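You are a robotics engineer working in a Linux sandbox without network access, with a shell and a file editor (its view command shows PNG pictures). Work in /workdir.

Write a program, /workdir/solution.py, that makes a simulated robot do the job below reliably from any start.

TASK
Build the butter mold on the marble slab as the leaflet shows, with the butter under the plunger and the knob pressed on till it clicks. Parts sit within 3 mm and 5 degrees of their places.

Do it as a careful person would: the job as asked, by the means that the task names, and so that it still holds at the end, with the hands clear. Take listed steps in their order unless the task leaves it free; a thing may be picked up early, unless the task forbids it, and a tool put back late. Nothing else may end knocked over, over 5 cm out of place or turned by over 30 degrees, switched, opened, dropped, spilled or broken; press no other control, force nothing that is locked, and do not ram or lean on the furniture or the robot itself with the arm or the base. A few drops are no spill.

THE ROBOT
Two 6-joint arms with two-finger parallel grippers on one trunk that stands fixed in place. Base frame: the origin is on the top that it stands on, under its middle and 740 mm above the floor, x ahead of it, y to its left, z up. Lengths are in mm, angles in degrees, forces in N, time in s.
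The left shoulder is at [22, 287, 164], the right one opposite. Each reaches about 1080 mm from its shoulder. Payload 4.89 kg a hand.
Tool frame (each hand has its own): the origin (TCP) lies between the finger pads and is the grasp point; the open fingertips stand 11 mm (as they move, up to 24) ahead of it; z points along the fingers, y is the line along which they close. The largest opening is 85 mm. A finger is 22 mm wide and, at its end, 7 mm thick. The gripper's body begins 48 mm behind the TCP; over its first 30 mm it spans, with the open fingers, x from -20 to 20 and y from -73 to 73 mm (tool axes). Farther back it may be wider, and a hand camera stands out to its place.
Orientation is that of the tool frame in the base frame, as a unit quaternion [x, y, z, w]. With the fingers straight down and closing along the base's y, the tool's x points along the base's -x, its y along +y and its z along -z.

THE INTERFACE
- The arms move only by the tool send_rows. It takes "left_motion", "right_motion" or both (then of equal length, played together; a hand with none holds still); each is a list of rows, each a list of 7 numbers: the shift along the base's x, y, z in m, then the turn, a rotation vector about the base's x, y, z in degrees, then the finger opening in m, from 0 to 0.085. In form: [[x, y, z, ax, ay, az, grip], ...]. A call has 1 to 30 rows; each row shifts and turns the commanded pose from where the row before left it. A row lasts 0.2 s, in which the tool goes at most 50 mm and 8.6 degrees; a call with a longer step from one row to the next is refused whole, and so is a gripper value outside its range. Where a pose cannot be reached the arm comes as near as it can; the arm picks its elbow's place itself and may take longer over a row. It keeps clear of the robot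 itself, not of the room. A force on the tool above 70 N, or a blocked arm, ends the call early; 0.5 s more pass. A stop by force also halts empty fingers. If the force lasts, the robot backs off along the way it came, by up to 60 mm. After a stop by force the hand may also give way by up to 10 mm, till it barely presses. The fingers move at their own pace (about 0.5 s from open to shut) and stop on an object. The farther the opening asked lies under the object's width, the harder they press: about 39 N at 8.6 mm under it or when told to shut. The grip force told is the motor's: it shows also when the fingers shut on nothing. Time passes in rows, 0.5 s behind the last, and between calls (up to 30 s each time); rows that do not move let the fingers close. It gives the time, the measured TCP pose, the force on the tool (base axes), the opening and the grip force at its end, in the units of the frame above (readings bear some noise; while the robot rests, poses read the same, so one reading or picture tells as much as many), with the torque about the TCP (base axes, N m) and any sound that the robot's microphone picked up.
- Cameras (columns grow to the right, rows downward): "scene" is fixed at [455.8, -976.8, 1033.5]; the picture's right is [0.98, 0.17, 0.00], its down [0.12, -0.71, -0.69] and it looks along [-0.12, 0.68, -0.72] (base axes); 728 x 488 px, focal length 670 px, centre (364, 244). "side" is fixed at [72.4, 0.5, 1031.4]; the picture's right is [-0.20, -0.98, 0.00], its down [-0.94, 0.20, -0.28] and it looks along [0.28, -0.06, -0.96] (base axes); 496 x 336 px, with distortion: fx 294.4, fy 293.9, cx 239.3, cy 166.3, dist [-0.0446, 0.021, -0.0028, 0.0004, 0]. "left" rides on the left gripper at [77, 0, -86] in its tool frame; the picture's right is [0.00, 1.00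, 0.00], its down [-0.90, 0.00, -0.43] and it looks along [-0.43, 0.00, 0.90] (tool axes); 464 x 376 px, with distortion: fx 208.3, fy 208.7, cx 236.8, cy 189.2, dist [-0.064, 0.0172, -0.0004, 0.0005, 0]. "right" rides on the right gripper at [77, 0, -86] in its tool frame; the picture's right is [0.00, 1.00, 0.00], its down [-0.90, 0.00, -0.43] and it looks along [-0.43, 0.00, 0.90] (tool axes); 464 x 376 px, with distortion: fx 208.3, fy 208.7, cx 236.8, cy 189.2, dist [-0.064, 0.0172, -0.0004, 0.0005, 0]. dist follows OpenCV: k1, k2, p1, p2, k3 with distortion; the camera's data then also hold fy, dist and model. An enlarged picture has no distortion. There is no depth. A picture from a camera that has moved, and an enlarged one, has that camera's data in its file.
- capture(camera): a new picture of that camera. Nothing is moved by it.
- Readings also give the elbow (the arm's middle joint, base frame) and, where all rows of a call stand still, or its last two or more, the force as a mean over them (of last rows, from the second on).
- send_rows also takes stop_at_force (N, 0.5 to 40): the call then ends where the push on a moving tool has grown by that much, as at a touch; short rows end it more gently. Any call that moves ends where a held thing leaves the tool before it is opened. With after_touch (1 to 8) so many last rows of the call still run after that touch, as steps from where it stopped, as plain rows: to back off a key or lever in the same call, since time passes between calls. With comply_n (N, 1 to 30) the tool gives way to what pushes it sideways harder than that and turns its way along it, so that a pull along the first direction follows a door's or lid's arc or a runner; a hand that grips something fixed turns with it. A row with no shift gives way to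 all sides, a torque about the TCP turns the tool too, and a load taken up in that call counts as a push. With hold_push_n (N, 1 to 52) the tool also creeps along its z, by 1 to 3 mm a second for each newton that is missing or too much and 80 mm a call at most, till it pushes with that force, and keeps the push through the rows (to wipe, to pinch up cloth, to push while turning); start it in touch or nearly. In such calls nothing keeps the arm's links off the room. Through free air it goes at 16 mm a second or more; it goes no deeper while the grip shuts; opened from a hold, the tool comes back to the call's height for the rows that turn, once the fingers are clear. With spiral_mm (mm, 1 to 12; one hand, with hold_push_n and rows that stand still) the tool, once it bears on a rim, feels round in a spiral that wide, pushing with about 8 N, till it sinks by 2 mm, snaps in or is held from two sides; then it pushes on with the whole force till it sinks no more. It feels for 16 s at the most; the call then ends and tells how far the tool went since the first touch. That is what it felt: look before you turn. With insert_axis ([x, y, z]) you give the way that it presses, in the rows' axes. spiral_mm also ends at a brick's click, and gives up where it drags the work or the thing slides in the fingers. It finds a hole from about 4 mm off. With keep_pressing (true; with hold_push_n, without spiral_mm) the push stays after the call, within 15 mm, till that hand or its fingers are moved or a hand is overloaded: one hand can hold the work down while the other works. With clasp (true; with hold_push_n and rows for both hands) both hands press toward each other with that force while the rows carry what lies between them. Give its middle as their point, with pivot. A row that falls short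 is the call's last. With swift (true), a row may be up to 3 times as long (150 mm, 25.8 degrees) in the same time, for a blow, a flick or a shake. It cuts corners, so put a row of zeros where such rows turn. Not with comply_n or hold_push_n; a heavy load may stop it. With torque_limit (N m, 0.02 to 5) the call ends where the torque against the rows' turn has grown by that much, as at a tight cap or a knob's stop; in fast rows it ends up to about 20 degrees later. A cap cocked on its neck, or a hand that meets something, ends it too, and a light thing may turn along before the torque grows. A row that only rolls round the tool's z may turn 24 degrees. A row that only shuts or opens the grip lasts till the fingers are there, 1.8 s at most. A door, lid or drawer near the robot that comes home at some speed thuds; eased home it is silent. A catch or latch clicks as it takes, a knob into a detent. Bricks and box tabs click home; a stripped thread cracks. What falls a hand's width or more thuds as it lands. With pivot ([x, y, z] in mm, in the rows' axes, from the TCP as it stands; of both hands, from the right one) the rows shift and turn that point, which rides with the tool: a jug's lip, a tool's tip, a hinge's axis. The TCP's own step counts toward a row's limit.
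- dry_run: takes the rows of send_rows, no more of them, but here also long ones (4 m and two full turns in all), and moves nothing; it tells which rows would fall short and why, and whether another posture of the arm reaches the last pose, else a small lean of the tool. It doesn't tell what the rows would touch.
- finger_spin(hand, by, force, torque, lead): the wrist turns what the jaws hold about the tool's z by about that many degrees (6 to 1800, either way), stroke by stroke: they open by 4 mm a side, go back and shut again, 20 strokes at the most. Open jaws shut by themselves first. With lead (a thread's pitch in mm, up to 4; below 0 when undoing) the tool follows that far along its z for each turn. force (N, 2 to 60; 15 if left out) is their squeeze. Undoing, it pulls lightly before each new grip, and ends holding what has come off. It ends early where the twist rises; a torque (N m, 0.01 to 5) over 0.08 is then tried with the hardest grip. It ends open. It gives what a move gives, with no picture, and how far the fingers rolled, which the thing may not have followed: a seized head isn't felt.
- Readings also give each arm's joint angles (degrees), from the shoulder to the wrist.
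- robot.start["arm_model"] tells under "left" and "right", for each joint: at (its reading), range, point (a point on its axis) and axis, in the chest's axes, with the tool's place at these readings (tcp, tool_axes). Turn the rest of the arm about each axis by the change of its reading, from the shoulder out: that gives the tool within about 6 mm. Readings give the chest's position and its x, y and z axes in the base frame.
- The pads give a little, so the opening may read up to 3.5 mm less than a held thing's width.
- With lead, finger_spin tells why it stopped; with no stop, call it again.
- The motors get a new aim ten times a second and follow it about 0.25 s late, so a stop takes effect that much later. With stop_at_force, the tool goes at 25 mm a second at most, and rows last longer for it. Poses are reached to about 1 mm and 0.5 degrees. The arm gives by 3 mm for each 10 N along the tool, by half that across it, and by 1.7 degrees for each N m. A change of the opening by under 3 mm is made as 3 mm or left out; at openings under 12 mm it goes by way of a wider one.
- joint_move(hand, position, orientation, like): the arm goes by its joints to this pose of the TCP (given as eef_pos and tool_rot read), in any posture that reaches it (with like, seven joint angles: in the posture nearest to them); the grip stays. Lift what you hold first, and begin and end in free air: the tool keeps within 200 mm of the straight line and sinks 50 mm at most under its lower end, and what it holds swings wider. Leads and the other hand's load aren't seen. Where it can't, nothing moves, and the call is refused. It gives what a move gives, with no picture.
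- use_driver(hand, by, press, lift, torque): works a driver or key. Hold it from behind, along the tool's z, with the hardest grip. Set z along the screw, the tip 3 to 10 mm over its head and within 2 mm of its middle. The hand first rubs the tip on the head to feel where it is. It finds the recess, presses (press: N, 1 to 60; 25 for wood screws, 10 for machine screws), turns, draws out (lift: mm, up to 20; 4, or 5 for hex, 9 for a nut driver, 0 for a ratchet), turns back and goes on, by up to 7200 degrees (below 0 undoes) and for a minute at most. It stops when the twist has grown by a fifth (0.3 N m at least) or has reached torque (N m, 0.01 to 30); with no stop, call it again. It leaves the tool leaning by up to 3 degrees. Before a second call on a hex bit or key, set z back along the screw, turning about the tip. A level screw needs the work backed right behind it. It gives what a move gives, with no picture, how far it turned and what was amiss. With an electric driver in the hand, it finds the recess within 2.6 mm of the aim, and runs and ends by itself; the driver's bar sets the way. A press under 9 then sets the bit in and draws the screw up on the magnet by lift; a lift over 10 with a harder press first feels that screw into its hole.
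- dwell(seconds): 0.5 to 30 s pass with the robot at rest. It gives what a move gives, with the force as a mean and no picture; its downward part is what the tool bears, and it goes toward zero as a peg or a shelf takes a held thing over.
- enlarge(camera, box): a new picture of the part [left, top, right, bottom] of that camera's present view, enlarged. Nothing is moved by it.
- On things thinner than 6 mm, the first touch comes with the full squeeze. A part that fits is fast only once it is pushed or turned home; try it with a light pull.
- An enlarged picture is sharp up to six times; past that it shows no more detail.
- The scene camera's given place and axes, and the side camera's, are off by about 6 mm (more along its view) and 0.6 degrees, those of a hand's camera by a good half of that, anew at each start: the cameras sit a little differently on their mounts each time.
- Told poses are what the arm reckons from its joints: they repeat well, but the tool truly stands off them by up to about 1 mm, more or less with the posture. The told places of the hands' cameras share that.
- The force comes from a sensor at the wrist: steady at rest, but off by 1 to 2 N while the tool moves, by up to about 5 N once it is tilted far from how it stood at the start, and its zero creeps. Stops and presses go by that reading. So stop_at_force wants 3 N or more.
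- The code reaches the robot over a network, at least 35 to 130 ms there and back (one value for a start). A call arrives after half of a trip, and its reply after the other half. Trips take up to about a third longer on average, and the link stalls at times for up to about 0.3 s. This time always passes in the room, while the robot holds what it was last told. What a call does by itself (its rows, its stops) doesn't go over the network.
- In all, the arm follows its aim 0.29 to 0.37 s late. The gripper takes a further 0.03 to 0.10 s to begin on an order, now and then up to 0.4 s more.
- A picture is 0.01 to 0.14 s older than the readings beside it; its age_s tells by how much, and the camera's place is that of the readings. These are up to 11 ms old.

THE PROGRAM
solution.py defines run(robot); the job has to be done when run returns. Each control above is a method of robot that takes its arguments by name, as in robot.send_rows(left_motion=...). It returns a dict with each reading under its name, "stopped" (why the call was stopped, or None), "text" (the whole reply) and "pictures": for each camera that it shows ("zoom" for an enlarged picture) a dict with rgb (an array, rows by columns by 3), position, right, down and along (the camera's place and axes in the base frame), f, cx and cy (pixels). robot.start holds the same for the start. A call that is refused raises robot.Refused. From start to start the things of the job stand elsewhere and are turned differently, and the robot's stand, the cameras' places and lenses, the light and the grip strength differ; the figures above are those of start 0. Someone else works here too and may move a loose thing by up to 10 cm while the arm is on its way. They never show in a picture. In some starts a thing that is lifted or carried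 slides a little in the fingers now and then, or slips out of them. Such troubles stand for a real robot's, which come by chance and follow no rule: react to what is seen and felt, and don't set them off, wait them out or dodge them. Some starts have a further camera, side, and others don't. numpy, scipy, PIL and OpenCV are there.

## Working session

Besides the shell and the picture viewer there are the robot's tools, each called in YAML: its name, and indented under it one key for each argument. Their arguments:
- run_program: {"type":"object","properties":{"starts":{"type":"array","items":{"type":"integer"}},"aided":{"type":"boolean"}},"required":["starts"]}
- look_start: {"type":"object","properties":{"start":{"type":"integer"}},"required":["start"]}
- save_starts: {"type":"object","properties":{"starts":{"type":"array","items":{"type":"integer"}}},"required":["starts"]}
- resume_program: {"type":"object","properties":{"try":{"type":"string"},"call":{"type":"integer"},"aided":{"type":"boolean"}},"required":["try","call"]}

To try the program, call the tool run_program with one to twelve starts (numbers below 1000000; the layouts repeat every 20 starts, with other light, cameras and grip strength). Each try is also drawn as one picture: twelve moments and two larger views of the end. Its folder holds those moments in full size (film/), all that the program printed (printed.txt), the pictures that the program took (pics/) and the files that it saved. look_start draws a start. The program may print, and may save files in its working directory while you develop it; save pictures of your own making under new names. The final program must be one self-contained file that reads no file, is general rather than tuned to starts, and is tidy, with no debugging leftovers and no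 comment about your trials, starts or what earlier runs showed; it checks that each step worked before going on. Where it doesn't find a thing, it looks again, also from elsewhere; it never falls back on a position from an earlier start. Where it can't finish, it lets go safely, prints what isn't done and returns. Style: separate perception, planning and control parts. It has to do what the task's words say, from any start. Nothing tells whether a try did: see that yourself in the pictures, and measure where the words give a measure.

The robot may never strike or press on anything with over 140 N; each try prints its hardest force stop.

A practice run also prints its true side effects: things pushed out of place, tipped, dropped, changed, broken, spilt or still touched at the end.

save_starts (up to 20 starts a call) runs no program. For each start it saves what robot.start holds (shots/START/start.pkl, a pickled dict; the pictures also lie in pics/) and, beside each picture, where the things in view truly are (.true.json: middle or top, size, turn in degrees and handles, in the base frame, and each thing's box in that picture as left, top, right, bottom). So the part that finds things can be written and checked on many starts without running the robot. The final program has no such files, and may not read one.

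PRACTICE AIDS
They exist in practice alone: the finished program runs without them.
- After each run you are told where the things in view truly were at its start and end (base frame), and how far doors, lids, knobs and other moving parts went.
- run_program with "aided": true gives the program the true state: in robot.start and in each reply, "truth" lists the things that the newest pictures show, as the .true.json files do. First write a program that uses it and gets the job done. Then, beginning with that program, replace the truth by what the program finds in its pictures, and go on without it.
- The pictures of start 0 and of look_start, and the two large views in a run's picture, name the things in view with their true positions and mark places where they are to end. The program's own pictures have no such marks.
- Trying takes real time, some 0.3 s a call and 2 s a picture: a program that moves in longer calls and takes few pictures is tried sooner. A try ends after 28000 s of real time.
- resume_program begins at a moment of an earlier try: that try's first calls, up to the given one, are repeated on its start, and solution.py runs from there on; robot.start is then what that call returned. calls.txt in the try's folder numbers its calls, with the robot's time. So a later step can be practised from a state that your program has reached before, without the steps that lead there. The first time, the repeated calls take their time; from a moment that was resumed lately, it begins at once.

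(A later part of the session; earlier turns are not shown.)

```bash
cd /workdir && ls && wc -l src/*.py && cat src/50_job.py
```

```text
__pycache__
build.sh
dev
mont.py
pics
res.sh
runs
shots
solution.py
src
src_v1
src_v2
src_v3
src_v4
src_v5
start0
summ.py
    99 src/00_head.py
   447 src/10_models.py
   440 src/20_perception.py
   654 src/30_planning.py
   136 src/40_control.py
   564 src/50_job.py
  2340 total

# ======================================================================================
# Job
# ======================================================================================

TRIES = 12
BUTTER_SQUEEZE = 5.5                    # about 8 N, which holds the butter and leaves no dent
PUSH_DEPTHS = (18, 25)
LOOKOUTS = {"right": [HOME["right"], shift(220, -200, 350) @ DOWN, shift(380, -120, 380) @ DOWN],
            "left": [HOME["left"], shift(260, 160, 380) @ DOWN, shift(380, 200, 380) @ DOWN]}

CALIBRATION_VIEWS = ((180, 30, 280), (70, 25, 240), (-70, 25, 260), (0, 5, 220))


class Mover:
    """Moves the hands, and what they hold, among the known things."""

    def __init__(self, arms, scene):
        self.arms, self.scene = arms, scene
        self.loads, self.holds = dict.fromkeys(HANDS), dict.fromkeys(HANDS, np.eye(4))

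    @property
    def holder(self):
        return next((hand for hand in HANDS if self.loads[hand] is not None), None)

    def stance(self, hand):
        tool, load = self.arms.tool(hand), self.loads[hand]
        if load is not None:
            load.pose = tool @ self.holds[hand]
        return Stance(hand, tool, self.arms.gap(hand), load, self.holds[hand])

    def space(self, hand, *later_stances):
        return Space(self.scene, self.stance(hand), [self.stance(OTHER[hand]), *later_stances])

    def withdraw(self, hand):
        """Takes the hand straight out into the open, if it is not there."""
        if not self.arms.in_usual_posture(hand):
            self.arms.swing_home(hand)
        space, tool = self.space(hand), self.arms.tool(hand)
        if not space.is_aloft(tool, PASSING_MARGIN):
            directions = (UP, -tool[:3, 2]) if self.loads[hand] else (-tool[:3, 2], UP)
            ends = (space.way_out(directions, 15, margin) for margin in (0, -12))
            self.arms.glide(hand, next((end for end in ends if end is not None), raised(tool, 50)))

    def go(self, hand, goal):
        if abs(untwist(inverse(goal) @ self.arms.tool(hand))).max() < 2:
            return
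        self.withdraw(hand)
        legs = self.space(hand).route(goal)
        if legs is None:
            raise Trouble(f"there is no free way for the {hand} hand")
        self.arms.travel(hand, legs, 40 if self.loads[hand] is None else 25)

    def go_home(self):
        """Sends the empty hands home; a hand that is in the other's way goes first."""
        hands = [hand for hand in HANDS if self.loads[hand] is None]
        for hand in hands:
            self.withdraw(hand)
        for hand in hands:
            if self.space(hand).route(HOME[hand]) is None:
                self.go(OTHER[hand], HOME[OTHER[hand]])
            self.go(hand, HOME[hand])
            self.arms.set_fingers(hand, WIDE_OPEN)

    def go_viewing(self, hand, target, options, watch=None, later_stances=()):
        legs = plan_view(self.space(hand, *later_stances), target, options, watch)
        if legs:
            self.arms.travel(hand, legs)
        return bool(legs)

    def leave_start(self):
        """Draws the hands back from the leaflet and the wall, then takes them home."""
        for hand in HANDS:
            tool = self.arms.tool(hand)
            self.arms.glide(hand, shift(min(0, 380 - tool[0, 3]), 0, 0) @ tool, 30)
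        self.go_home()

    def confirm_held(self):
        hand = self.holder
        if hand and not self.arms.grips_something(hand):
            part, self.loads[hand] = self.loads[hand], None
            self.scene.lose(part)
            raise Trouble(f"the {part} slipped out of the fingers")


class Surveyor:
    """Looks with the hands' cameras to keep the scene known."""

    def __init__(self, mover, lenses):
        self.mover, self.arms, self.scene, self.lenses = mover, mover.arms, mover.scene, lenses
        self.gains, self.mounts = {}, {hand: np.eye(4) for hand in HANDS}

    def look(self, hand, target=None, radius=None):
        """A view of all that the hand's camera sees, or of that radius around the target."""
        stance, lens = self.mover.stance(hand), self.lenses[hand]
        size = np.array(lens["rgb"].shape[1::-1])
        corner, extent = np.zeros(2), size
        if target is not None:
            local = apply(inverse(stance.tool @ CAMERA), target)
            focus = lens["f"] / max(local[2], 30)
            extent = size * np.clip(2 * radius * focus / size[1], 1 / 6, 1)
            middle = [lens["cx"], lens["cy"]] + focus * local[:2]
            corner = (middle - extent / 2).clip(0, size - extent)
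        picture = self.arms.picture(hand, [*corner, *(corner + extent)])
        if hand not in self.gains:
            self.gains[hand] = white_balance(picture["rgb"])
        return View(picture, self.gains[hand], self.mounts[hand],
                    screens(stance, self.mover.stance(OTHER[hand])))

    def look_at(self, hand, thing, border=15):
        return self.look(hand, thing.centre, thing.shape.radius + border)

    def lookouts(self, hands):
        """Takes the hands to one lookout after another, and gives the one that has arrived."""
        for index, hand in itertools.product(range(len(LOOKOUTS["left"])), hands):
            if index and not self.mover.space(hand).route(LOOKOUTS[hand][index]):
                self.mover.go_home()
            self.mover.go(hand, LOOKOUTS[hand][index])
            yield hand

    def spot(self, shape, hand, askew):
        """The best agreement and pose of the shape among the unexplained patches of its colour."""
        scene, wide, fixture = self.scene, self.look(hand), shape in (SLAB, TRAY, RACK)
        evidence = evidence_for(shape.colour, wide, scene.things, scene.wall)
        least = 0.2 * (shape.radius * wide.scale(wide.onto_level(wide.size / 2, 20))) ** 2
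        found = [(0, None)]
        for pixel in blobs_in(evidence, least):
            supports = [0] if fixture else supports_under(scene, wide, pixel)
            rough = [guess for support in supports for score, guess in best_guesses(
                shape, poses_under(shape, wide, pixel, support, askew), [wide], [evidence], 8)
                if score > 0.25]
            if rough:
                trial = Thing(shape, rough[0])
                near = self.look_at(hand, trial, 30)
                score = best_fit(trial, rough, [near], scene.things, LEVEL if fixture else GROUNDED)
                found.append((score * min(1, near.frames(trial.corners).mean() / 0.8), trial.pose))
        return best_of(found)

    def find(self, thing):
        """Looks for the thing all over the table; tells whether it was found."""
        self.scene.lose(thing)
        hands = HANDS if thing.shape in (TRAY, BUTTER, PLUNGER, YOKE, KNOB) else HANDS[::-1]
        score, place = 0, None
        for askew in (False, True) if thing.shape.grips else (False,):
            for hand in self.lookouts(hands):
                score, place = best_of([(score, place), self.spot(thing.shape, hand, askew)])
                if score > PLAIN:
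                    break
            if score > SURE + 0.05:
                break
        if score > SEEN:
            self.scene.regain(thing, place)
        return score > SEEN

    def find_leaflet(self):
        for _ in self.lookouts(HANDS):
            leaflet = leaflet_in([self.look(hand) for hand in HANDS])
            if leaflet is not None:
                self.scene.wall = leaflet.pose[0, 3] + 175
                self.scene.things += [leaflet, Thing(HANGINGS, shift(self.scene.wall, 0, 0))]
                return
        raise Trouble("the leaflet is not to be seen")

    def calibrate(self, hand):
        """Finds how the hand's camera sits on its mount, from several views of the slab."""
        slab = self.scene.slab
        if slab not in self.scene.things and not self.find(slab):
            raise Trouble("the slab is not to be seen")
        self.mover.go_home()
        views = [self.look_at(hand, slab)]
        for azimuth, slant, distance in CALIBRATION_VIEWS:
            options = [(abs(off) / 30, bearing(azimuth + off, slant), distance)
                       for off in (0, -30, 30)]
            if self.mover.go_viewing(hand, slab.centre, options):
                views.append(self.look_at(hand, slab))
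        score, change = fit_mount(slab, views, self.scene.things)
        if len(views) < 3 or score < (SURE if self.scene.setbacks > 1 else PLAIN):
            self.scene.lose(slab)
            raise Trouble(f"the views of the {hand} camera do not agree")
        self.mounts[hand] = self.mounts[hand] @ change

    def survey(self):
        persist(self.scene, self.mover.leave_start)
        persist(self.scene, self.find_leaflet)
        for hand in HANDS:
            persist(self.scene, self.calibrate, hand)
        persist(self.scene, self.mover.go_home)
        for shape in [step.shape for step in STEPS] + [RACK, TRAY]:
            persist(self.scene, self.find, Thing(shape))

    def review(self, shape):
        """From home, notices what has been moved; finds that again, and lost parts of the shape."""
        scene = self.scene
        sought = [thing for thing in scene.lost if thing.shape is shape]
        for hand in HANDS:
            loose = [thing for thing in scene.things
                     if thing.shape.colour and thing not in scene.mold]
            sought += gone_from(self.look(hand), loose, scene.things)
            for thing in sought:
                scene.lose(thing)
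        for thing in sought:
            self.find(thing)
            self.mover.go_home()

    def two_views(self, part):
        """Views of the part from two sides, by the nearer hand."""
        hand = min(HANDS, key=lambda hand: length(HOME[hand][:3, 3] - part.centre))
        views = []
        self.mover.go_home()
        for _ in range(2):
            options = sides_to_inspect([view.eye - part.centre for view in views])
            if self.mover.go_viewing(hand, part.centre, options, part.corners[::7] + 12 * UP):
                views.append(self.look_at(hand, part, 20))
        return views or [self.look_at(hand, part, 20)]

    def inspect(self, part):
        """Finds the exact pose of a loose part."""
        if locate(part, self.two_views(part), self.scene) < SURE:
            self.scene.lose(part)
            raise Trouble(f"the {part} does not lie where it was seen")

    def fit_with_mold(self, part, views, freedom):
        """Fits the part together with the mold, whose edges set the views right."""
        scene = self.scene
        fit({scene.slab: FIXED, **dict.fromkeys(scene.built, SNUG), part: freedom}, views,
            scene.things, FINE + (0.7,))

    def inspect_level(self, part):
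        """Finds where a part lies on the floor of the mold."""
        scene, hand = self.scene, "right"
        self.mover.go_home()
        self.mover.go_viewing(hand, part.centre, [(0, UP, 190), (1, UP, 240)],
                              part.corners[::7] + 30 * UP)
        view = self.look_at(hand, part, 25)
        self.fit_with_mold(part, [view], LEVEL)
        if length((part.centre - scene.slab.centre)[:2]) < 7:
            middle = crevice_middle(part, scene.slab.centre, view)
            part.pose = shift(*(middle - part.centre)) @ part.pose

    def confirm_unmoved(self, hand, part):
        expected = part.pose
        score = best_fit(part, [expected], [self.look_at(hand, part)], self.scene.things, GROUNDED)
        distance, degrees = part.deviation(expected)
        part.pose = expected
        if score < SEEN or distance > 5 or degrees > 8:
            raise Trouble(f"the {part} has moved")

    def confirm_slab(self, hand):
        """Notices from the hand's view if the slab has been moved, and then measures it anew."""
        scene, slab, former = self.scene, self.scene.slab, self.scene.slab.pose
        views = [self.look_at(hand, slab, 60)]
        staying = best_fit(slab, [former], views, scene.things, FIXED)
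        moving = locate(slab, views, scene) if staying < PLAIN else 0
        distance, degrees = slab.deviation(former)
        if moving < max(SEEN, staying + 0.15) or (distance < 5 and degrees < 2):
            slab.pose = former
            return
        scene.carry_along(former)
        former = slab.pose
        locate(slab, self.two_views(slab), scene)
        scene.carry_along(former)
        raise Trouble("the slab has been moved")

    def measure(self, part, target, guesses=(), freedom=FREE):
        """Fits the part and the mold to a view of each camera; gives the part's agreement."""
        scene, goal = self.scene, apply(target, part.shape.centre)
        radius = max(part.shape.radius + length(part.centre - goal) / 2 + 15, 65)
        middle, expected = (part.centre + goal) / 2, part.pose
        views = [self.look(hand, middle, radius) for hand in HANDS]
        if best_fit(part, [expected], views, scene.things, freedom) < PLAIN and guesses:
            best_fit(part, [expected, *guesses], views, scene.things, freedom)
        self.fit_with_mold(part, views, freedom)
        return agreement(part, views, scene.things)

    def measure_hold(self, hand, target):
        """Finds how the part truly sits in the fingers; if it has slid far, plans must change."""
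        self.mover.confirm_held()
        stance = self.mover.stance(hand)
        part = stance.load
        if self.measure(part, target, slid_poses(stance.tool, stance.hold)) < SEEN:
            raise Trouble(f"the {part} is not to be seen in the fingers")
        distance, degrees = part.deviation(stance.tool @ stance.hold)
        part.pose = Thing(part.shape, stance.tool @ stance.hold).nearest(part.pose)
        self.mover.holds[hand] = inverse(stance.tool) @ part.pose
        if distance > 6 or degrees > 7:
            raise Trouble(f"the {part} has slid in the fingers")


class Builder:
    """Carries out the leaflet's steps."""

    def __init__(self, robot):
        self.arms, self.scene = Arms(robot), Scene()
        self.mover = Mover(self.arms, self.scene)
        self.eyes = Surveyor(self.mover, robot.start["pictures"])
        self.puts_left = 0

    def choose(self, step):
        """The loose part for the step, with its pose known exactly."""
        self.eyes.review(step.shape)
        parts = self.scene.loose(step.shape)
        if not parts:
            raise Trouble(f"the {step.shape.name} is not to be seen")
        nearest = min(parts, key=lambda part: part.deviation(self.scene.seat(step))[0])
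        plan = None
        if len(parts) > 1 and nearest.deviation(self.scene.seat(step))[0] > 100:
            plan = plan_pick(self.scene, parts, seating(self.scene, step))
        part = plan[0].load if plan else nearest
        self.eyes.inspect(part)
        return part

    def grasp(self, stance, way):
        """From outside, moves the open fingers round the stance's load and closes them."""
        arms, hand, part = self.arms, stance.hand, stance.load
        if arms.feel(hand, part.pose @ inverse(stance.hold), 6, 4):
            arms.glide(hand, way.outside)
            raise Trouble(f"the fingers met something on the way to the {part}")
        arms.set_fingers(hand, stance.opening - (BUTTER_SQUEEZE if part.shape is BUTTER else 10))
        if not arms.grips_something(hand) or abs(arms.gap(hand) - stance.opening + 1) > 3.5:
            arms.set_fingers(hand, way.opening)
            arms.glide(hand, way.outside)
            raise Trouble(f"the fingers did not close on the {part}")
        self.mover.loads[hand], self.mover.holds[hand] = part, stance.hold

    def release(self, hand, way):
        """Opens the fingers and takes them away from the part."""
        self.arms.set_fingers(hand, way.opening)
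        self.mover.loads[hand] = None
        self.arms.glide(hand, way.outside @ inverse(way.tool) @ self.arms.tool(hand))

    def pick(self, stance, way):
        arms, mover, hand = self.arms, self.mover, stance.hand
        mover.go(way.other.hand, way.other.tool)
        arms.set_fingers(hand, way.opening)
        mover.go(hand, way.outside)
        self.eyes.confirm_unmoved(hand, stance.load)
        self.grasp(stance, way)
        arms.glide(hand, way.above, 10)
        mover.confirm_held()

    def hand_over(self, handover):
        arms, mover, taker = self.arms, self.mover, handover.taker
        giver = OTHER[taker.hand]
        mover.go(taker.hand, HOME[taker.hand])
        mover.go(giver, handover.giving.tool)
        arms.set_fingers(taker.hand, handover.taking.opening)
        mover.go(taker.hand, handover.taking.outside)
        self.eyes.measure_hold(giver, taker.tool @ taker.hold)
        self.grasp(taker, handover.taking)
        self.release(giver, handover.giving)
        mover.go_home()
        mover.confirm_held()

    def touch(self, hand, way):
        """Sets the fingertips down on a part's top."""
        arms = self.arms
        self.mover.go_home()
        arms.set_fingers(hand, way.opening)
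        self.mover.go(hand, way.outside)
        early = arms.feel(hand, raised(way.tool, 5), 4)
        if early or not arms.feel(hand, raised(way.tool, -7), 3, 1):
            raise Trouble("the part is not felt where it was seen")

    def drag(self, part, travels):
        """Slides the part under the fingertips by the first of the travels that a hand can make."""
        opening = 0 if part.shape in (PLUNGER, KNOB) else 20
        for travel in travels[:20]:
            plan = plan_touch(self.scene, part, opening, spread(50, 25), travel)
            if plan:
                break
        else:
            raise Trouble(f"no finger can get at the {part}")
        arms, (hand, way) = self.arms, plan
        self.touch(hand, way)
        start = raised(arms.tool(hand), -1.2)
        arms.glide(hand, start)
        arms.feel(hand, shift(*travel) @ start, 10, min(4, length(travel) / 4))
        part.pose = shift(*(arms.tool(hand) - start)[:2, 3], 0) @ part.pose
        arms.rise(hand, 8)
        self.mover.withdraw(hand)

    def post_observer(self, hand, goal, delivery):
        """Puts the other hand where its camera sees the held part and its place from the side."""
        stance, target, way = self.mover.stance(hand), delivery.target, delivery.way
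        shape = stance.load.shape
        self.mover.go_viewing(
            OTHER[hand], apply(target, shape.centre) + goal.entry / 2 * UP,
            sides_to_observe(way.tool[:3, 1]),
            apply(raised(target, goal.entry + 5), shape.corners[::5]),
            [replace(stance, tool=way.tool), replace(stance, tool=way.outside)])

    def align(self, hand, step, target):
        """Brings the part just over its place, watching it; gives that place as last seen."""
        arms, mover, part = self.arms, self.mover, self.mover.loads[hand]
        for _ in range(4):
            self.eyes.measure_hold(hand, target)
            target = part.nearest(self.scene.seat(step))
            over = raised(target, step.entry + 4)
            miss = steps_between(np.array([part.pose, over]))[0]
            tool = over @ inverse(mover.holds[hand])
            if max(length(miss[:2]), length(miss[3:])) > 3:
                arms.glide(hand, raised(tool, max(5, -miss[2])), 8)
            if arms.feel(hand, tool, 8, 5):
                mover.confirm_held()
                raise Trouble(f"the {part} met something over its place")
            if length(miss[:3]) < 2 and length(miss[3:]) < 1.5:
                break
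        return target

    def lower(self, hand, bottom, beyond):
        """Lowers the part to that height of the tool, or up to beyond it; tells whether it did."""
        arms = self.arms
        for remedy in (None, arms.ease_in, arms.spiral, arms.spiral):
            if remedy:
                remedy(hand)
            arms.feel(hand, at_height(arms.aims[hand], bottom - beyond), 4, 1.5)
            self.mover.confirm_held()
            if arms.clicked or arms.tool(hand)[2, 3] - bottom < 2.5:
                return True
        return False

    def put(self, step, goal, delivery):
        """Seats the held part."""
        arms, mover, hand = self.arms, self.mover, self.mover.holder
        part = mover.loads[hand]
        mover.go(hand, delivery.way.above)
        self.post_observer(hand, goal, delivery)
        self.eyes.confirm_slab(OTHER[hand])
        target = self.align(hand, step, delivery.target)
        over, bottom = arms.tool(hand), goal.release(target, mover.stance(hand)).tool
        if not self.lower(hand, bottom[2, 3], 0 if goal.brim else 2):
            arms.feel(hand, at_height(arms.aims[hand], over[2, 3] + 10), 15)
            raise Trouble(f"the {part} does not go down into its place")
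        self.release(hand, delivery.way)
        part.pose = target
        if self.eyes.measure(part, target, freedom=LEVEL if goal.brim else FREE) < SEEN:
            self.scene.lose(part)
            raise Trouble(f"the {part} is not to be seen where it was let go")

    def centre(self, step, part):
        """Slides the butter, which has play between the boards, to the middle of the mold."""
        for _ in range(3):
            self.eyes.inspect_level(part)
            target = part.nearest(self.scene.slab.pose @ step.place)
            travel = (apply(target, part.shape.centre) - part.centre) * [1, 1, 0]
            if not 1.3 < length(travel) < 7:
                return
            self.drag(part, [travel])

    def let_go(self):
        """Lays the held part down by feel, on a free spot if there is a way to one."""
        arms, mover, scene, hand = self.arms, self.mover, self.scene, self.mover.holder
        stance = mover.stance(hand)
        part = stance.load
        goals = (parking(scene, part, rest) for rest in part.shape.rests)
        plan = next(filter(None, (plan_placing(scene, stance, goal) for goal in goals)), None)
        if plan:
            with contextlib.suppress(Trouble):
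                mover.go(hand, plan.way.above)
        arms.feel(hand, at_height(arms.tool(hand), 0), 5)
        arms.set_fingers(hand, arms.gap(hand) + 20)
        mover.loads[hand] = None
        mover.withdraw(hand)
        scene.lose(part)

    def sits(self, step, part):
        distance, degrees = part.deviation(self.scene.slab.pose @ step.place)
        return distance < 3 and degrees < 4.5

    def replan(self, goal):
        """A new delivery for a part that is still held; failing that, lays the part down."""
        mover, self.puts_left = self.mover, self.puts_left - 1
        plans = (plan_delivery(self.scene, mover.stance(mover.holder), goal, handovers)
                 for handovers in range(3 if self.puts_left > 0 else 0))
        delivery = next(filter(None, plans), None)
        if delivery is None:
            self.let_go()
            raise Trouble("the part had to be laid down again")
        return delivery

    def fetch(self, part, goal):
        """Takes the part up and gives its delivery; a hemmed-in one is slid into the clear."""
        plan = plan_pick(self.scene, [part], goal)
        if plan is None:
            self.drag(part, drags_into_the_clear(self.scene, part))
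            raise Trouble(f"the {part} had to be slid into the clear")
        stance, way, delivery = plan
        self.puts_left, self.arms.clicked = 4, False
        self.pick(stance, way)
        return delivery

    def advance(self, step):
        """Brings a part for the step into its place."""
        mover, goal = self.mover, seating(self.scene, step)
        mover.confirm_held()
        mover.go_home()
        part = mover.loads[mover.holder] if mover.holder else self.choose(step)
        if mover.holder or part.deviation(self.scene.seat(step))[0] > (7 if goal.brim else 3):
            delivery = self.replan(goal) if mover.holder else self.fetch(part, goal)
            for handover in delivery.handovers:
                self.hand_over(handover)
            self.put(step, goal, delivery)
        if goal.brim:
            self.centre(step, part)
        if not self.sits(step, part):
            raise Trouble(f"the {part} is not in its place yet")
        self.scene.built.append(part)

    def press_knob(self):
        """Presses the knob on with shut fingertips, briskly: butter flows under a lasting load."""
        arms, scene = self.arms, self.scene
        for depth in PUSH_DEPTHS:
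            if arms.clicked:
                return
            self.mover.go_home()
            self.eyes.measure(scene.built[-1], scene.seat(STEPS[-1]))
            plan = plan_touch(scene, scene.built[-1], 0, (0,))
            if plan is None:
                raise Trouble("no hand can press on the knob")
            hand, way = plan
            self.touch(hand, way)
            arms.push(hand, depth)
            arms.rise(hand, 25)
        if not arms.clicked:
            raise Trouble("the knob has not clicked")

    def build(self):
        self.eyes.survey()
        for step in STEPS[len(self.scene.built):]:
            persist(self.scene, self.advance, step)
        persist(self.scene, self.press_knob)

    def stand_clear(self):
        if self.mover.holder:
            self.let_go()
        self.mover.go_home()

    def shortcomings(self):
        """What is not done, in words."""
        missing = [f"the {step.name} is not in its place"
                   for step, part in itertools.zip_longest(STEPS, self.scene.built)
                   if part is None or not self.sits(step, part)]
        return missing + ([] if self.arms.clicked else ["the knob is not pressed on"])


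def persist(scene, action, *arguments):
    """Does the action, trying again after trouble."""
    for scene.setbacks in range(TRIES):
        try:
            return action(*arguments)
        except Trouble as trouble:
            print(f"Trying again: {trouble}.")
    raise Trouble("the same step went wrong too often")


def run(robot):
    builder = Builder(robot)
    for action in (builder.build, functools.partial(persist, builder.scene, builder.stand_clear)):
        try:
            action()
        except Trouble as trouble:
            print(f"Stopped: {trouble}.")
    shortcomings = builder.shortcomings()
    print(f"Not done: {'; '.join(shortcomings)}." if shortcomings else "The butter mold is built.")
```

```bash
cd /workdir && cat src/00_head.py src/10_models.py
```

```text
"""Builds the butter mold on the marble slab, in the order of the leaflet.

Parts of this file:
  geometry    rigid poses
  models      the shapes of the parts, the fixtures and the gripper, and the leaflet's steps
  perception  finds things in the hand cameras' pictures by colour, then fits their edges
  planning    arm kinematics, collision checks, routes, viewpoints, grasps and regrasps
  control     moves, grips and pictures
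  job         picks, places and checks each part, and recovers where something went wrong

Lengths are in mm, angles in degrees, forces in N. A pose is a 4 x 4 matrix.
"""
import contextlib
import functools
import itertools
from dataclasses import dataclass, field, replace

import cv2
import numpy as np
from scipy.sparse.csgraph import dijkstra
from scipy.spatial import ConvexHull
from scipy.spatial.transform import Rotation


class Trouble(Exception):
    """A step did not go as planned; it may be tried again after a fresh look."""


# ======================================================================================
# Geometry
# ======================================================================================

def pose(rotation=np.eye(3), position=(0, 0, 0)):
    matrix = np.eye(4)
    matrix[:3, :3], matrix[:3, 3] = rotation, position
    return matrix


def shift(x, y, z):
    return pose(position=(x, y, z))


def turn(axis, degrees):
    return pose(Rotation.from_euler(axis, degrees, degrees=True).as_matrix())


def twist(six):
    """The pose of a shift and a rotation vector."""
    return pose(Rotation.from_rotvec(six[3:], degrees=True).as_matrix(), six[:3])


def untwist(matrix):
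    return np.r_[matrix[:3, 3], Rotation.from_matrix(matrix[:3, :3]).as_rotvec(degrees=True)]


def inverse(matrix):
    return pose(matrix[:3, :3].T, -matrix[:3, :3].T @ matrix[:3, 3])


def apply(matrix, points):
    return np.asarray(points, float) @ matrix[:3, :3].T + matrix[:3, 3]


def length(vectors):
    return np.linalg.norm(vectors, axis=-1)


def unit(vectors):
    return vectors / np.maximum(length(vectors), 1e-9)[..., None]


def angle(a, b):
    return np.degrees(np.arccos(np.clip((unit(a) * unit(b)).sum(-1), -1, 1)))


def heading(matrix):
    return np.degrees(np.arctan2(matrix[1, 0], matrix[0, 0]))


def raised(matrix, height):
    return shift(0, 0, height) @ matrix


def at_height(matrix, height):
    return raised(matrix, height - matrix[2, 3])


def line(start, end, step=8.0):
    """Poses from start to end; a degree of turn counts as three millimetres."""
    change = untwist(inverse(start) @ end)
    count = int(np.ceil(max(length(change[:3]), 3 * length(change[3:]), 1e-3) / step))
    return np.array([start @ twist(change * part) for part in np.linspace(0, 1, count + 1)])


UP = np.array([0.0, 0.0, 1.0])
DOWN = turn("y", 180)
ALL_TURNS = np.array([pose(matrix) for matrix in Rotation.random(3000, 0).as_matrix()])


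# ======================================================================================
# Models
# ======================================================================================

class Solid:
    """A convex piece of a shape."""

    def __init__(self, rings, colour=None):
        points = np.concatenate(rings)
        hull = ConvexHull(points)
        self.corners = points[hull.vertices]
        self.faces = points[hull.simplices]
        self.planes = np.unique(hull.equations.round(3), axis=0)
        self.low, self.high = points.min(0), points.max(0)
        self.colour = colour

    def inside(self):
        """Points well inside, on a grid."""
        counts = np.ceil((self.high - self.low) / 9).astype(int)
        axes = [low + (high - low) * (np.arange(n) + 0.5) / n
                for low, high, n in zip(self.low, self.high, counts)]
        grid = np.array(list(itertools.product(*axes)))
        return grid[self.distance(grid, 1) < -2]

    def distance(self, points, horizon):
        """A lower bound of each point's distance, below zero inside."""
        result = length(points - points.clip(self.low, self.high))
        near = result < horizon
        by_planes = (points[near] @ self.planes[:, :3].T + self.planes[:, 3]).max(1)
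        result[near] = np.where(result[near] > 0, np.maximum(result[near], by_planes), by_planes)
        return result

    def hides(self, points, eye, swell):
        """Which points have this solid, grown by swell, between them and the eye."""
        middle, rays = (self.low + self.high) / 2, eye - points
        near = length(np.cross(middle - points, unit(rays))) < length(self.high - middle) + 2
        height = points[near] @ self.planes[:, :3].T + self.planes[:, 3] - swell
        slope = rays[near] @ self.planes[:, :3].T
        crossing = -height / np.where(np.abs(slope) < 1e-9, 1e-9, slope)
        entering = slope <= -1e-9
        near[near] = (np.where(entering, crossing, 0).max(1).clip(min=0)
                      < np.where(entering, 1, crossing).min(1).clip(max=1))
        return near


@dataclass(eq=False)
class Grip:
    """A way to hold a part: the tool's pose in the part's frame."""
    tool: np.ndarray
    width: float
    cost: float


class Shape:
    """A rigid body: convex solids that hide and collide, and the edges that pictures show.

    The rests are the ways in which it can lie on the table, the handiest one first.
    """

    def __init__(self, name, solids, edges=None, symmetries=(np.eye(4),), rests=(np.eye(4),),
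                 grips=()):
        self.name, self.solids, self.colour = name, solids, solids[0].colour
        self.symmetries, self.rests, self.grips = np.array(symmetries), rests, grips
        self.grip_tools = np.array([grip.tool for grip in grips])
        self.grip_costs = np.array([grip.cost for grip in grips])
        self.corners = np.concatenate([solid.corners for solid in solids])
        self.centre = (self.corners.min(0) + self.corners.max(0)) / 2
        self.radius = length(self.corners - self.centre).max()
        if edges is not None:
            counts = np.maximum(1, (length(edges[:, 1] - edges[:, 0]) / 2.5).round()).astype(int)
            parts = np.concatenate([(np.arange(n) + 0.5) / n for n in counts])[:, None]
            start, end, self.left, self.right = np.repeat(edges, counts, 0).transpose(1, 0, 2)
            self.marks, self.tangents = start + parts * (end - start), unit(end - start)
            self.sharp = angle(self.left, self.right) > 42

    def skin(self):
        """Points all over the surface, for collision checks."""
        points = []
        for a, b, c in np.concatenate([solid.faces for solid in self.solids]):
            n = int(max(length(b - a), length(c - a), length(c - b)) / 5) + 1
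            i, j = np.array([(i, j) for i in range(n + 1) for j in range(n + 1 - i)]).T / n
            points.append(a + np.outer(i, b - a) + np.outer(j, c - a))
        points = np.concatenate([self.corners] + points)
        return points[np.unique(np.floor(points / 7), axis=0, return_index=True)[1]]

    def grounded(self, turned):
        """The pose with that turn, the middle over the origin and the lowest point at zero."""
        centred = turned @ shift(*-self.centre)
        return raised(centred, -apply(centred, self.corners)[:, 2].min())


@dataclass(eq=False)
class Thing:
    shape: Shape
    pose: np.ndarray = field(default_factory=lambda: np.eye(4))

    def __str__(self):
        return self.shape.name

    @property
    def centre(self):
        return apply(self.pose, self.shape.centre)

    @property
    def corners(self):
        return apply(self.pose, self.shape.corners)

    def distance(self, points, horizon):
        """A lower bound of each point's distance; it is tight up to the horizon."""
        result = length(points - self.centre) - self.shape.radius
        near = result < horizon
        if near.any():
            local = apply(inverse(self.pose), points[near])
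            result[near] = np.min([s.distance(local, horizon) for s in self.shape.solids], axis=0)
        return result

    def hides(self, points, eye, swell):
        hidden = length(np.cross(self.centre - points, unit(eye - points))) < self.shape.radius + 2
        if hidden.any():
            into = inverse(self.pose)
            local, eye = apply(into, points[hidden]), apply(into, eye)
            hidden[hidden] = np.any([s.hides(local, eye, swell) for s in self.shape.solids], axis=0)
        return hidden

    def nearest(self, wanted):
        """Of the poses that look like the wanted one, the one least turned from this thing's."""
        if self.shape is KNOB:
            (xx, xy), (yx, yy) = (inverse(wanted) @ self.pose)[:2, :2]
            return wanted @ turn("z", np.degrees(np.arctan2(yx - xy, xx + yy)))
        return max(wanted @ self.shape.symmetries,
                   key=lambda option: np.sum(option[:3, :3] * self.pose[:3, :3]))

    def deviation(self, wanted):
        """How far the middle is from the wanted pose (mm) and how far it is turned (degrees)."""
        return (length(self.centre - apply(wanted, self.shape.centre)),
                length(untwist(inverse(self.nearest(wanted)) @ self.pose)[3:]))


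def rectangle(size_x, size_y, radius=0.0, at=(0, 0)):
    corners = np.array([[1, 1], [-1, 1], [-1, -1], [1, -1]]) * (
        np.array([size_x, size_y]) / 2 - radius) + at
    if not radius:
        return corners
    arcs = np.radians(np.linspace(0, 90, 5) + 90 * np.arange(4)[:, None])
    return (corners[:, None] + radius * np.dstack([np.cos(arcs), np.sin(arcs)])).reshape(-1, 2)


def prism(outline, *heights):
    return [np.c_[outline, np.full(len(outline), z)] for z in heights]


def lathe(profile, x=0.0):
    arc = np.radians(np.arange(0, 360, 12))
    return [np.c_[x + r * np.cos(arc), r * np.sin(arc), np.full(len(arc), z)] for r, z in profile]


def block(xs, ys, zs):
    return [np.array(list(itertools.product(xs, ys, zs)), float)]


def plank(half_outline):
    """A board 10 mm thick, standing in the xz plane, from the right half of its outline."""
    x, z = np.array(half_outline + [(-x, z) for x, z in half_outline[::-1]], float).T
    return [np.c_[x, np.full(len(x), y), z] for y in (5, -5)]


def edges_of(rings, hollow=False):
    """Edges of the surface through the rings: start, end and the normals of both faces."""
    rings = np.array(rings)
    onward = np.roll(rings, -1, 1)
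    across = onward - rings
    walls = unit(np.cross(across[:-1] + across[1:], rings[1:] - rings[:-1])) * (-1 if hollow else 1)
    cap = np.broadcast_to(unit(np.cross(rings[0], onward[0]).sum(0)), rings[:1].shape)
    faces = np.concatenate([-cap, walls, cap])
    around = np.stack([rings, onward, faces[:-1], faces[1:]], 2)
    along = np.stack([rings[:-1], rings[1:], walls, np.roll(walls, 1, 1)], 2)
    return np.concatenate([around, along]).reshape(-1, 4, 3)


def fingertip_reach(opening):
    """How far the fingertips stand ahead of the TCP; the fingers swing on links of 57 mm."""
    return np.sqrt(57.1 ** 2 - (opening / 2 - 4.9) ** 2) - 32.4


def grips(width, point, depth, leans=(0,), frame=np.eye(4), cost=0.0):
    """Grips that close along the frame's y and come from its +z, leaning about y.

    The lower corner of their pads, which are 22 mm wide, lies depth under the point.
    """
    return [Grip(shift(*point) @ frame @ shift(0, 0, 11 * np.sin(np.radians(abs(lean))) - depth)
                 @ turn("y", lean) @ DOWN @ turn("z", flip) @ shift(0, 0, -fingertip_reach(width)),
                 width, cost + abs(lean) / 10)
            for lean in leans for flip in (0, 180)]


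def spread(limit, step):
    return np.arange(-limit, limit + 1, step)


def half_turns(axes, centre=(0, 0, 0)):
    """The identity and the half turns about the given axes through the centre."""
    there = shift(*centre)
    return [np.eye(4)] + [there @ turn(axis, 180) @ inverse(there) for axis in axes]


def mirrored(some_grips, symmetries):
    return [Grip(same @ grip.tool, grip.width, grip.cost)
            for same in symmetries for grip in some_grips]


def board_grips(half_length, height, offsets):
    """By the faces from above; besides, by the faces from other sides or across the height."""
    found = []
    for x in offsets:
        found += grips(10, (x, 0, height), 32, spread(50, 10), cost=abs(x) / 8)
    spare = grips(10, (half_length, 0, height / 2), 22, spread(60, 20), turn("y", 90), 8)
    for x in (0, half_length - 12):
        spare += grips(10, (x, 0, 0), 22, spread(60, 20), turn("y", 180), 8)
    spare += grips(10, (half_length - 12, 0, height), 22, spread(60, 20), cost=8)
    for x in (0, half_length - 9, -half_length + 9, half_length / 2.5, -half_length / 2.5):
        for depth in (8, 6):
            spare += grips(height, (x, -5, height / 2), depth, spread(60, 15), turn("x", 90),
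                           16 - depth)
    return found + mirrored(spare, half_turns("z"))


def make_long_board():
    outline = plank([(75, 0), (75, 60), (55.5, 60), (55.5, 34), (44.5, 34), (44.5, 60)])
    pieces = [((-75, 75), (0, 34)), ((-44.5, 44.5), (0, 60)), ((55.5, 75), (0, 60)),
              ((-75, -55.5), (0, 60))]
    return Shape("long board", [Solid(block(xs, (-5, 5), zs), "light") for xs, zs in pieces],
                 edges_of(outline), half_turns("z"), BOARD_RESTS, board_grips(75, 60, (0, -20, 20)))


def make_short_board():
    outline = plank([(26.5, 0), (26.5, 26), (37.5, 26), (37.5, 0), (52, 0), (52, 52)])
    pieces = [((-52, 52), (26, 52)), ((-26.5, 26.5), (0, 52)), ((37.5, 52), (0, 52)),
              ((-52, -37.5), (0, 52))]
    peg = lathe([(4, 52), (4, 67), (3, 68)])
    solids = [Solid(block(xs, (-5, 5), zs), "dark") for xs, zs in pieces] + [Solid(peg, "light")]
    return Shape("short board", solids, np.r_[edges_of(outline), edges_of(peg)], half_turns("z"),
                 BOARD_RESTS, board_grips(52, 52, (0, -8, 8)))


def make_butter():
    rounding = [(4 - 4 * np.sin(a), 4 - 4 * np.cos(a)) for a in np.radians([15, 45, 75, 90])]
    levels = rounding + [(inset, 30 - z) for inset, z in rounding[::-1]]
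    rings = [prism(rectangle(84 - 2 * inset, 48 - 2 * inset, 4 - inset), z)[0]
             for inset, z in levels]
    symmetries = half_turns("xyz", (0, 0, 15))
    ways = []
    for x in (-15, 0, 15):
        ways += grips(48, (x, 0, 30), 13, spread(45, 15), cost=abs(x) / 8)
    ways += grips(48, (42, 0, 15), 18, spread(45, 15), turn("y", 90), 8)
    for x in (-28, 0, 28):
        ways += grips(30, (x, 24, 15), 18, spread(45, 15), turn("x", -90), 8)
    return Shape("butter", [Solid(rings, "butter")], edges_of(rings), symmetries,
                 (*BOARD_RESTS, turn("y", 90)), mirrored(ways, symmetries))


def make_plunger():
    pieces = [prism(rectangle(88, 52), 0, 11), lathe([(8, 11), (8, 55.5), (6.5, 57)]),
              lathe([(5, 57), (5, 65.5), (3.5, 67)])]
    ways = []
    for yaw, lean in itertools.product((0, 90, 45, 135), spread(105, 15)):
        ways += grips(16, (0, 0, 42), 14, frame=turn("z", yaw) @ turn("y", lean),
                      cost=abs(lean) / 10 + (yaw % 90 > 0))
    for x in (-32, 0, 32):
        ways += grips(52, (x, 0, 0), 10, spread(45, 15), turn("y", 180), 10)
    for x in (-32, 32):
        ways += grips(52, (x, 0, 11), 9, spread(45, 15), cost=10)
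        ways += grips(11, (x, 0, 5.5), 8, spread(45, 15), turn("y", 90 * np.sign(x))
                      @ turn("z", 90), 10)
    return Shape("plunger", [Solid(rings, "light") for rings in pieces],
                 np.concatenate([edges_of(rings) for rings in pieces]), half_turns("z"),
                 [np.eye(4), turn("x", 108), turn("y", 125)], ways)


def make_yoke():
    body = prism(rectangle(132, 36, 8), 0, 12)
    holes = [lathe([(r, 0), (r, 12)], x) for r, x in ((8.9, 0), (4.65, -50), (4.65, 50))]
    symmetries = half_turns("xyz", (0, 0, 6))
    ways = []
    for x in (0, 12, 25, 38, 50):
        for depth in (10, 8):
            ways += grips(36, (x, 0, 12), depth, spread(70, 10), cost=x / 12 + (10 - depth))
        ways += grips(12, (x, 18, 6), 18, spread(45, 15), turn("x", -90), 10)
    ways += grips(36, (66, 0, 6), 22, spread(20, 20), turn("y", 90), 10)
    return Shape("yoke", [Solid(body, "dark")],
                 np.concatenate([edges_of(body)] + [edges_of(hole, True) for hole in holes]),
                 symmetries, BOARD_RESTS, mirrored(ways, symmetries))


def make_knob():
    head = lathe([(10.5, 12), (17.5, 16), (19, 22), (19, 27), (15, 33), (7, 36)])
    neck = lathe([(10.5, 0), (10.5, 12)])
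    socket = edges_of(lathe([(6.4, 0), (5.2, 1.2)]), True)[:30]
    symmetries = [turn("z", yaw) for yaw in range(0, 360, 15)]
    ways = []
    for lean, depth in itertools.product(range(-165, 181, 15), (10, 5)):
        ways += grips(38, (0, 0, 24), depth, frame=turn("y", lean),
                      cost=abs(lean) / 10 + 10 - depth)
    return Shape("knob", [Solid(head, "dark"), Solid(neck, "dark")],
                 np.r_[edges_of(head), edges_of(neck), socket], symmetries,
                 [np.eye(4), turn("x", 75), turn("x", 180)], mirrored(ways, symmetries[:12]))


def make_slab():
    body = prism(rectangle(190, 140), 0, 28)
    grooves = [edges_of(prism(rectangle(151.6, 11.2, at=(0, y)), 20, 28), True) for y in (-32, 32)]
    return Shape("slab", [Solid(body, "white")], np.concatenate([edges_of(body)] + grooves),
                 half_turns("z"))


def make_green_board(name, width, ribs, rib_top):
    pieces = [prism(rectangle(width, 230, 12), 0, 8)] + [prism(rib, 8, rib_top) for rib in ribs]
    return Shape(name, [Solid(rings, "green") for rings in pieces],
                 np.concatenate([edges_of(rings) for rings in pieces]))


@functools.lru_cache(maxsize=None)
def gripper(opening, with_housing=True):
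    """The gripper in the tool frame; without its housing, what its own camera sees of it."""
    half, tip = opening / 2, fingertip_reach(opening)
    knuckle_y, knuckle_z = 64 + opening / 9, -66 - opening / 5
    pieces = [block((-20, 20), (-26, 26), (-48,)) + block((-22, 22), (-43, 43), (-78, -100))]
    for side in (1, -1):
        pieces.append(block((-11, 11), (side * half, side * (half + 7.5)), (tip - 38, tip)))
        pieces.append(block((-9, 9), (side * (half + 2), side * (half + 14)), (tip - 42, tip - 6)))
        pieces.append(block((-14, 14), (side * (half + 2), side * (half + 22)), (tip - 39,))
                      + block((-19.5, 19.5), (side * (half + 1), side * (half + 16)), (tip - 47,))
                      + block((-19.5, 19.5), (side * 7, side * 20), (-88,))
                      + block((-14, 14), (side * knuckle_y,), (knuckle_z - 6, knuckle_z + 6)))
    if with_housing:
        pieces += [[ring[::3] for ring in lathe([(40, -150), (40, -97)])],
                   block((-58, -36), (-16, 16), (-122, -84)),
                   block((64, 103), (-16, 16), (-118, -79)),
                   block((36, 70), (-9, 9), (-124, -98))]
    return Shape("gripper", [Solid(rings) for rings in pieces])


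@functools.lru_cache(maxsize=None)
def rod(radius, span):
    rings = lathe([(radius, -20), (radius, span + 20)])
    return Shape("link", [Solid([ring[::3] for ring in rings])])


BOARD_RESTS = (np.eye(4), turn("x", 90))
LONG, SHORT, BUTTER = make_long_board(), make_short_board(), make_butter()
PLUNGER, YOKE, KNOB, SLAB = make_plunger(), make_yoke(), make_knob(), make_slab()
TRAY = make_green_board("tray", 220, [rectangle(8, 60, at=(x, -70)) for x in (-30, 30)], 18)
RACK = make_green_board("rack", 200, [rectangle(60, 6, at=(0, y + side))
                                      for y in (-81, -27, 27, 81) for side in (-8.8, 8.8)], 20)
# The leaflet's frame lies in the middle of its front foot, with x toward the wall.
LEAFLET = Shape("leaflet", [Solid(block((-3, 196), (-215, 215), (0,))
                                  + block((145, 160), (-215, 215), (268,)))])
HANGINGS = Shape("things on the wall", [Solid(block((-110, 0), (-900, 900), (400, 1000)))])
CAMERA_POST = Shape("camera post", [
    Solid(lathe([(54, 0), (54, 85)])), Solid(block((-125, 76), (-33, 33), (80, 130))),
    Solid(block((-400, 25), (-30, 30), (130,)) + block((-400, -100), (-30, 30), (900,)))])
CAMERA = pose(Rotation.from_matrix(np.array([[0, 1, 0], [-0.902, 0, -0.431],
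                                             [-0.431, 0, 0.902]]).T).as_matrix(), (77, 0, -86))


@dataclass(frozen=True, eq=False)
class Step:
    """A part and its place in the slab's frame.

    It first engages entry above that place. The guides are points of earlier steps' parts,
    in the slab's frame, that it has to meet wherever they truly are.
    """
    name: str
    shape: Shape
    place: np.ndarray
    entry: float
    guides: tuple = ()


WALLS = ((0, (0, 32, 75)), (1, (0, -32, 75)), (2, (50, 0, 75)), (3, (-50, 0, 75)))
STEPS = (
    Step("first long board", LONG, shift(0, 32, 20), 8),
    Step("second long board", LONG, shift(0, -32, 20), 8),
    Step("first short board", SHORT, shift(50, 0, 28) @ turn("z", 90), 52,
         ((0, (50, 32, 70)), (1, (50, -32, 70)))),
    Step("second short board", SHORT, shift(-50, 0, 28) @ turn("z", 90), 52,
         ((0, (-50, 32, 70)), (1, (-50, -32, 70)))),
    Step("butter", BUTTER, shift(0, 0, 28), 52, WALLS),
    Step("plunger", PLUNGER, shift(0, 0, 58), 22, WALLS),
    Step("yoke", YOKE, shift(0, 0, 80), 45, ((2, (50, 0, 92)), (3, (-50, 0, 92)))),
    Step("knob", KNOB, shift(0, 0, 115), 10, ((5, (0, 0, 122)),)),
)


class Scene:
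    """What is known of the table: the things on it, those lost from sight, and those built in."""

    def __init__(self):
        self.things = [Thing(CAMERA_POST)]
        self.lost, self.built = [], []
        self.slab = Thing(SLAB)
        self.wall = 700.0
        self.setbacks, self.chance = 0, np.random.default_rng(0)

    @property
    def mold(self):
        return [self.slab] + self.built

    def cheapest(self, costs, count=None):
        """The indices of the finite costs, in rising order; setbacks bring other options up."""
        shaken = costs + 0.7 * self.setbacks * self.chance.random(len(costs))
        return np.argsort(shaken)[:np.isfinite(costs).sum()][:count]

    def loose(self, shape):
        return [thing for thing in self.things if thing.shape is shape and thing not in self.built]

    def lose(self, thing):
        self.things = [other for other in self.things if other is not thing]
        self.lost = [other for other in self.lost if other is not thing] + [thing]

    def regain(self, thing, place):
        self.lost.remove(thing)
        self.things.append(thing)
        thing.pose = place

    def carry_along(self, former):
        """Moves the built parts as the slab has moved from its former pose."""
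        self.slab.pose = Thing(SLAB, former).nearest(self.slab.pose)
        for part in self.built:
            part.pose = self.slab.pose @ inverse(former) @ part.pose

    def seat(self, step):
        """The pose that the step's part has to take, given where its guides truly are."""
        wanted = self.slab.pose @ step.place
        if not step.guides:
            return wanted
        meant = apply(self.slab.pose, [point for _, point in step.guides])
        found = np.array([apply(self.built[index].pose @ inverse(self.built[index].nearest(
            self.slab.pose @ STEPS[index].place)), point)
            for (index, _), point in zip(step.guides, meant)])
        before, after = ((points - points.mean(0)) @ [1, 1j, 0] for points in (meant, found))
        yaw = np.angle(np.vdot(before, after), deg=True) if len(meant) == 2 else 0
        return (shift(*found.mean(0)[:2], 0) @ turn("z", yaw) @ shift(*-meant.mean(0)[:2], 0)
                @ wanted)
```

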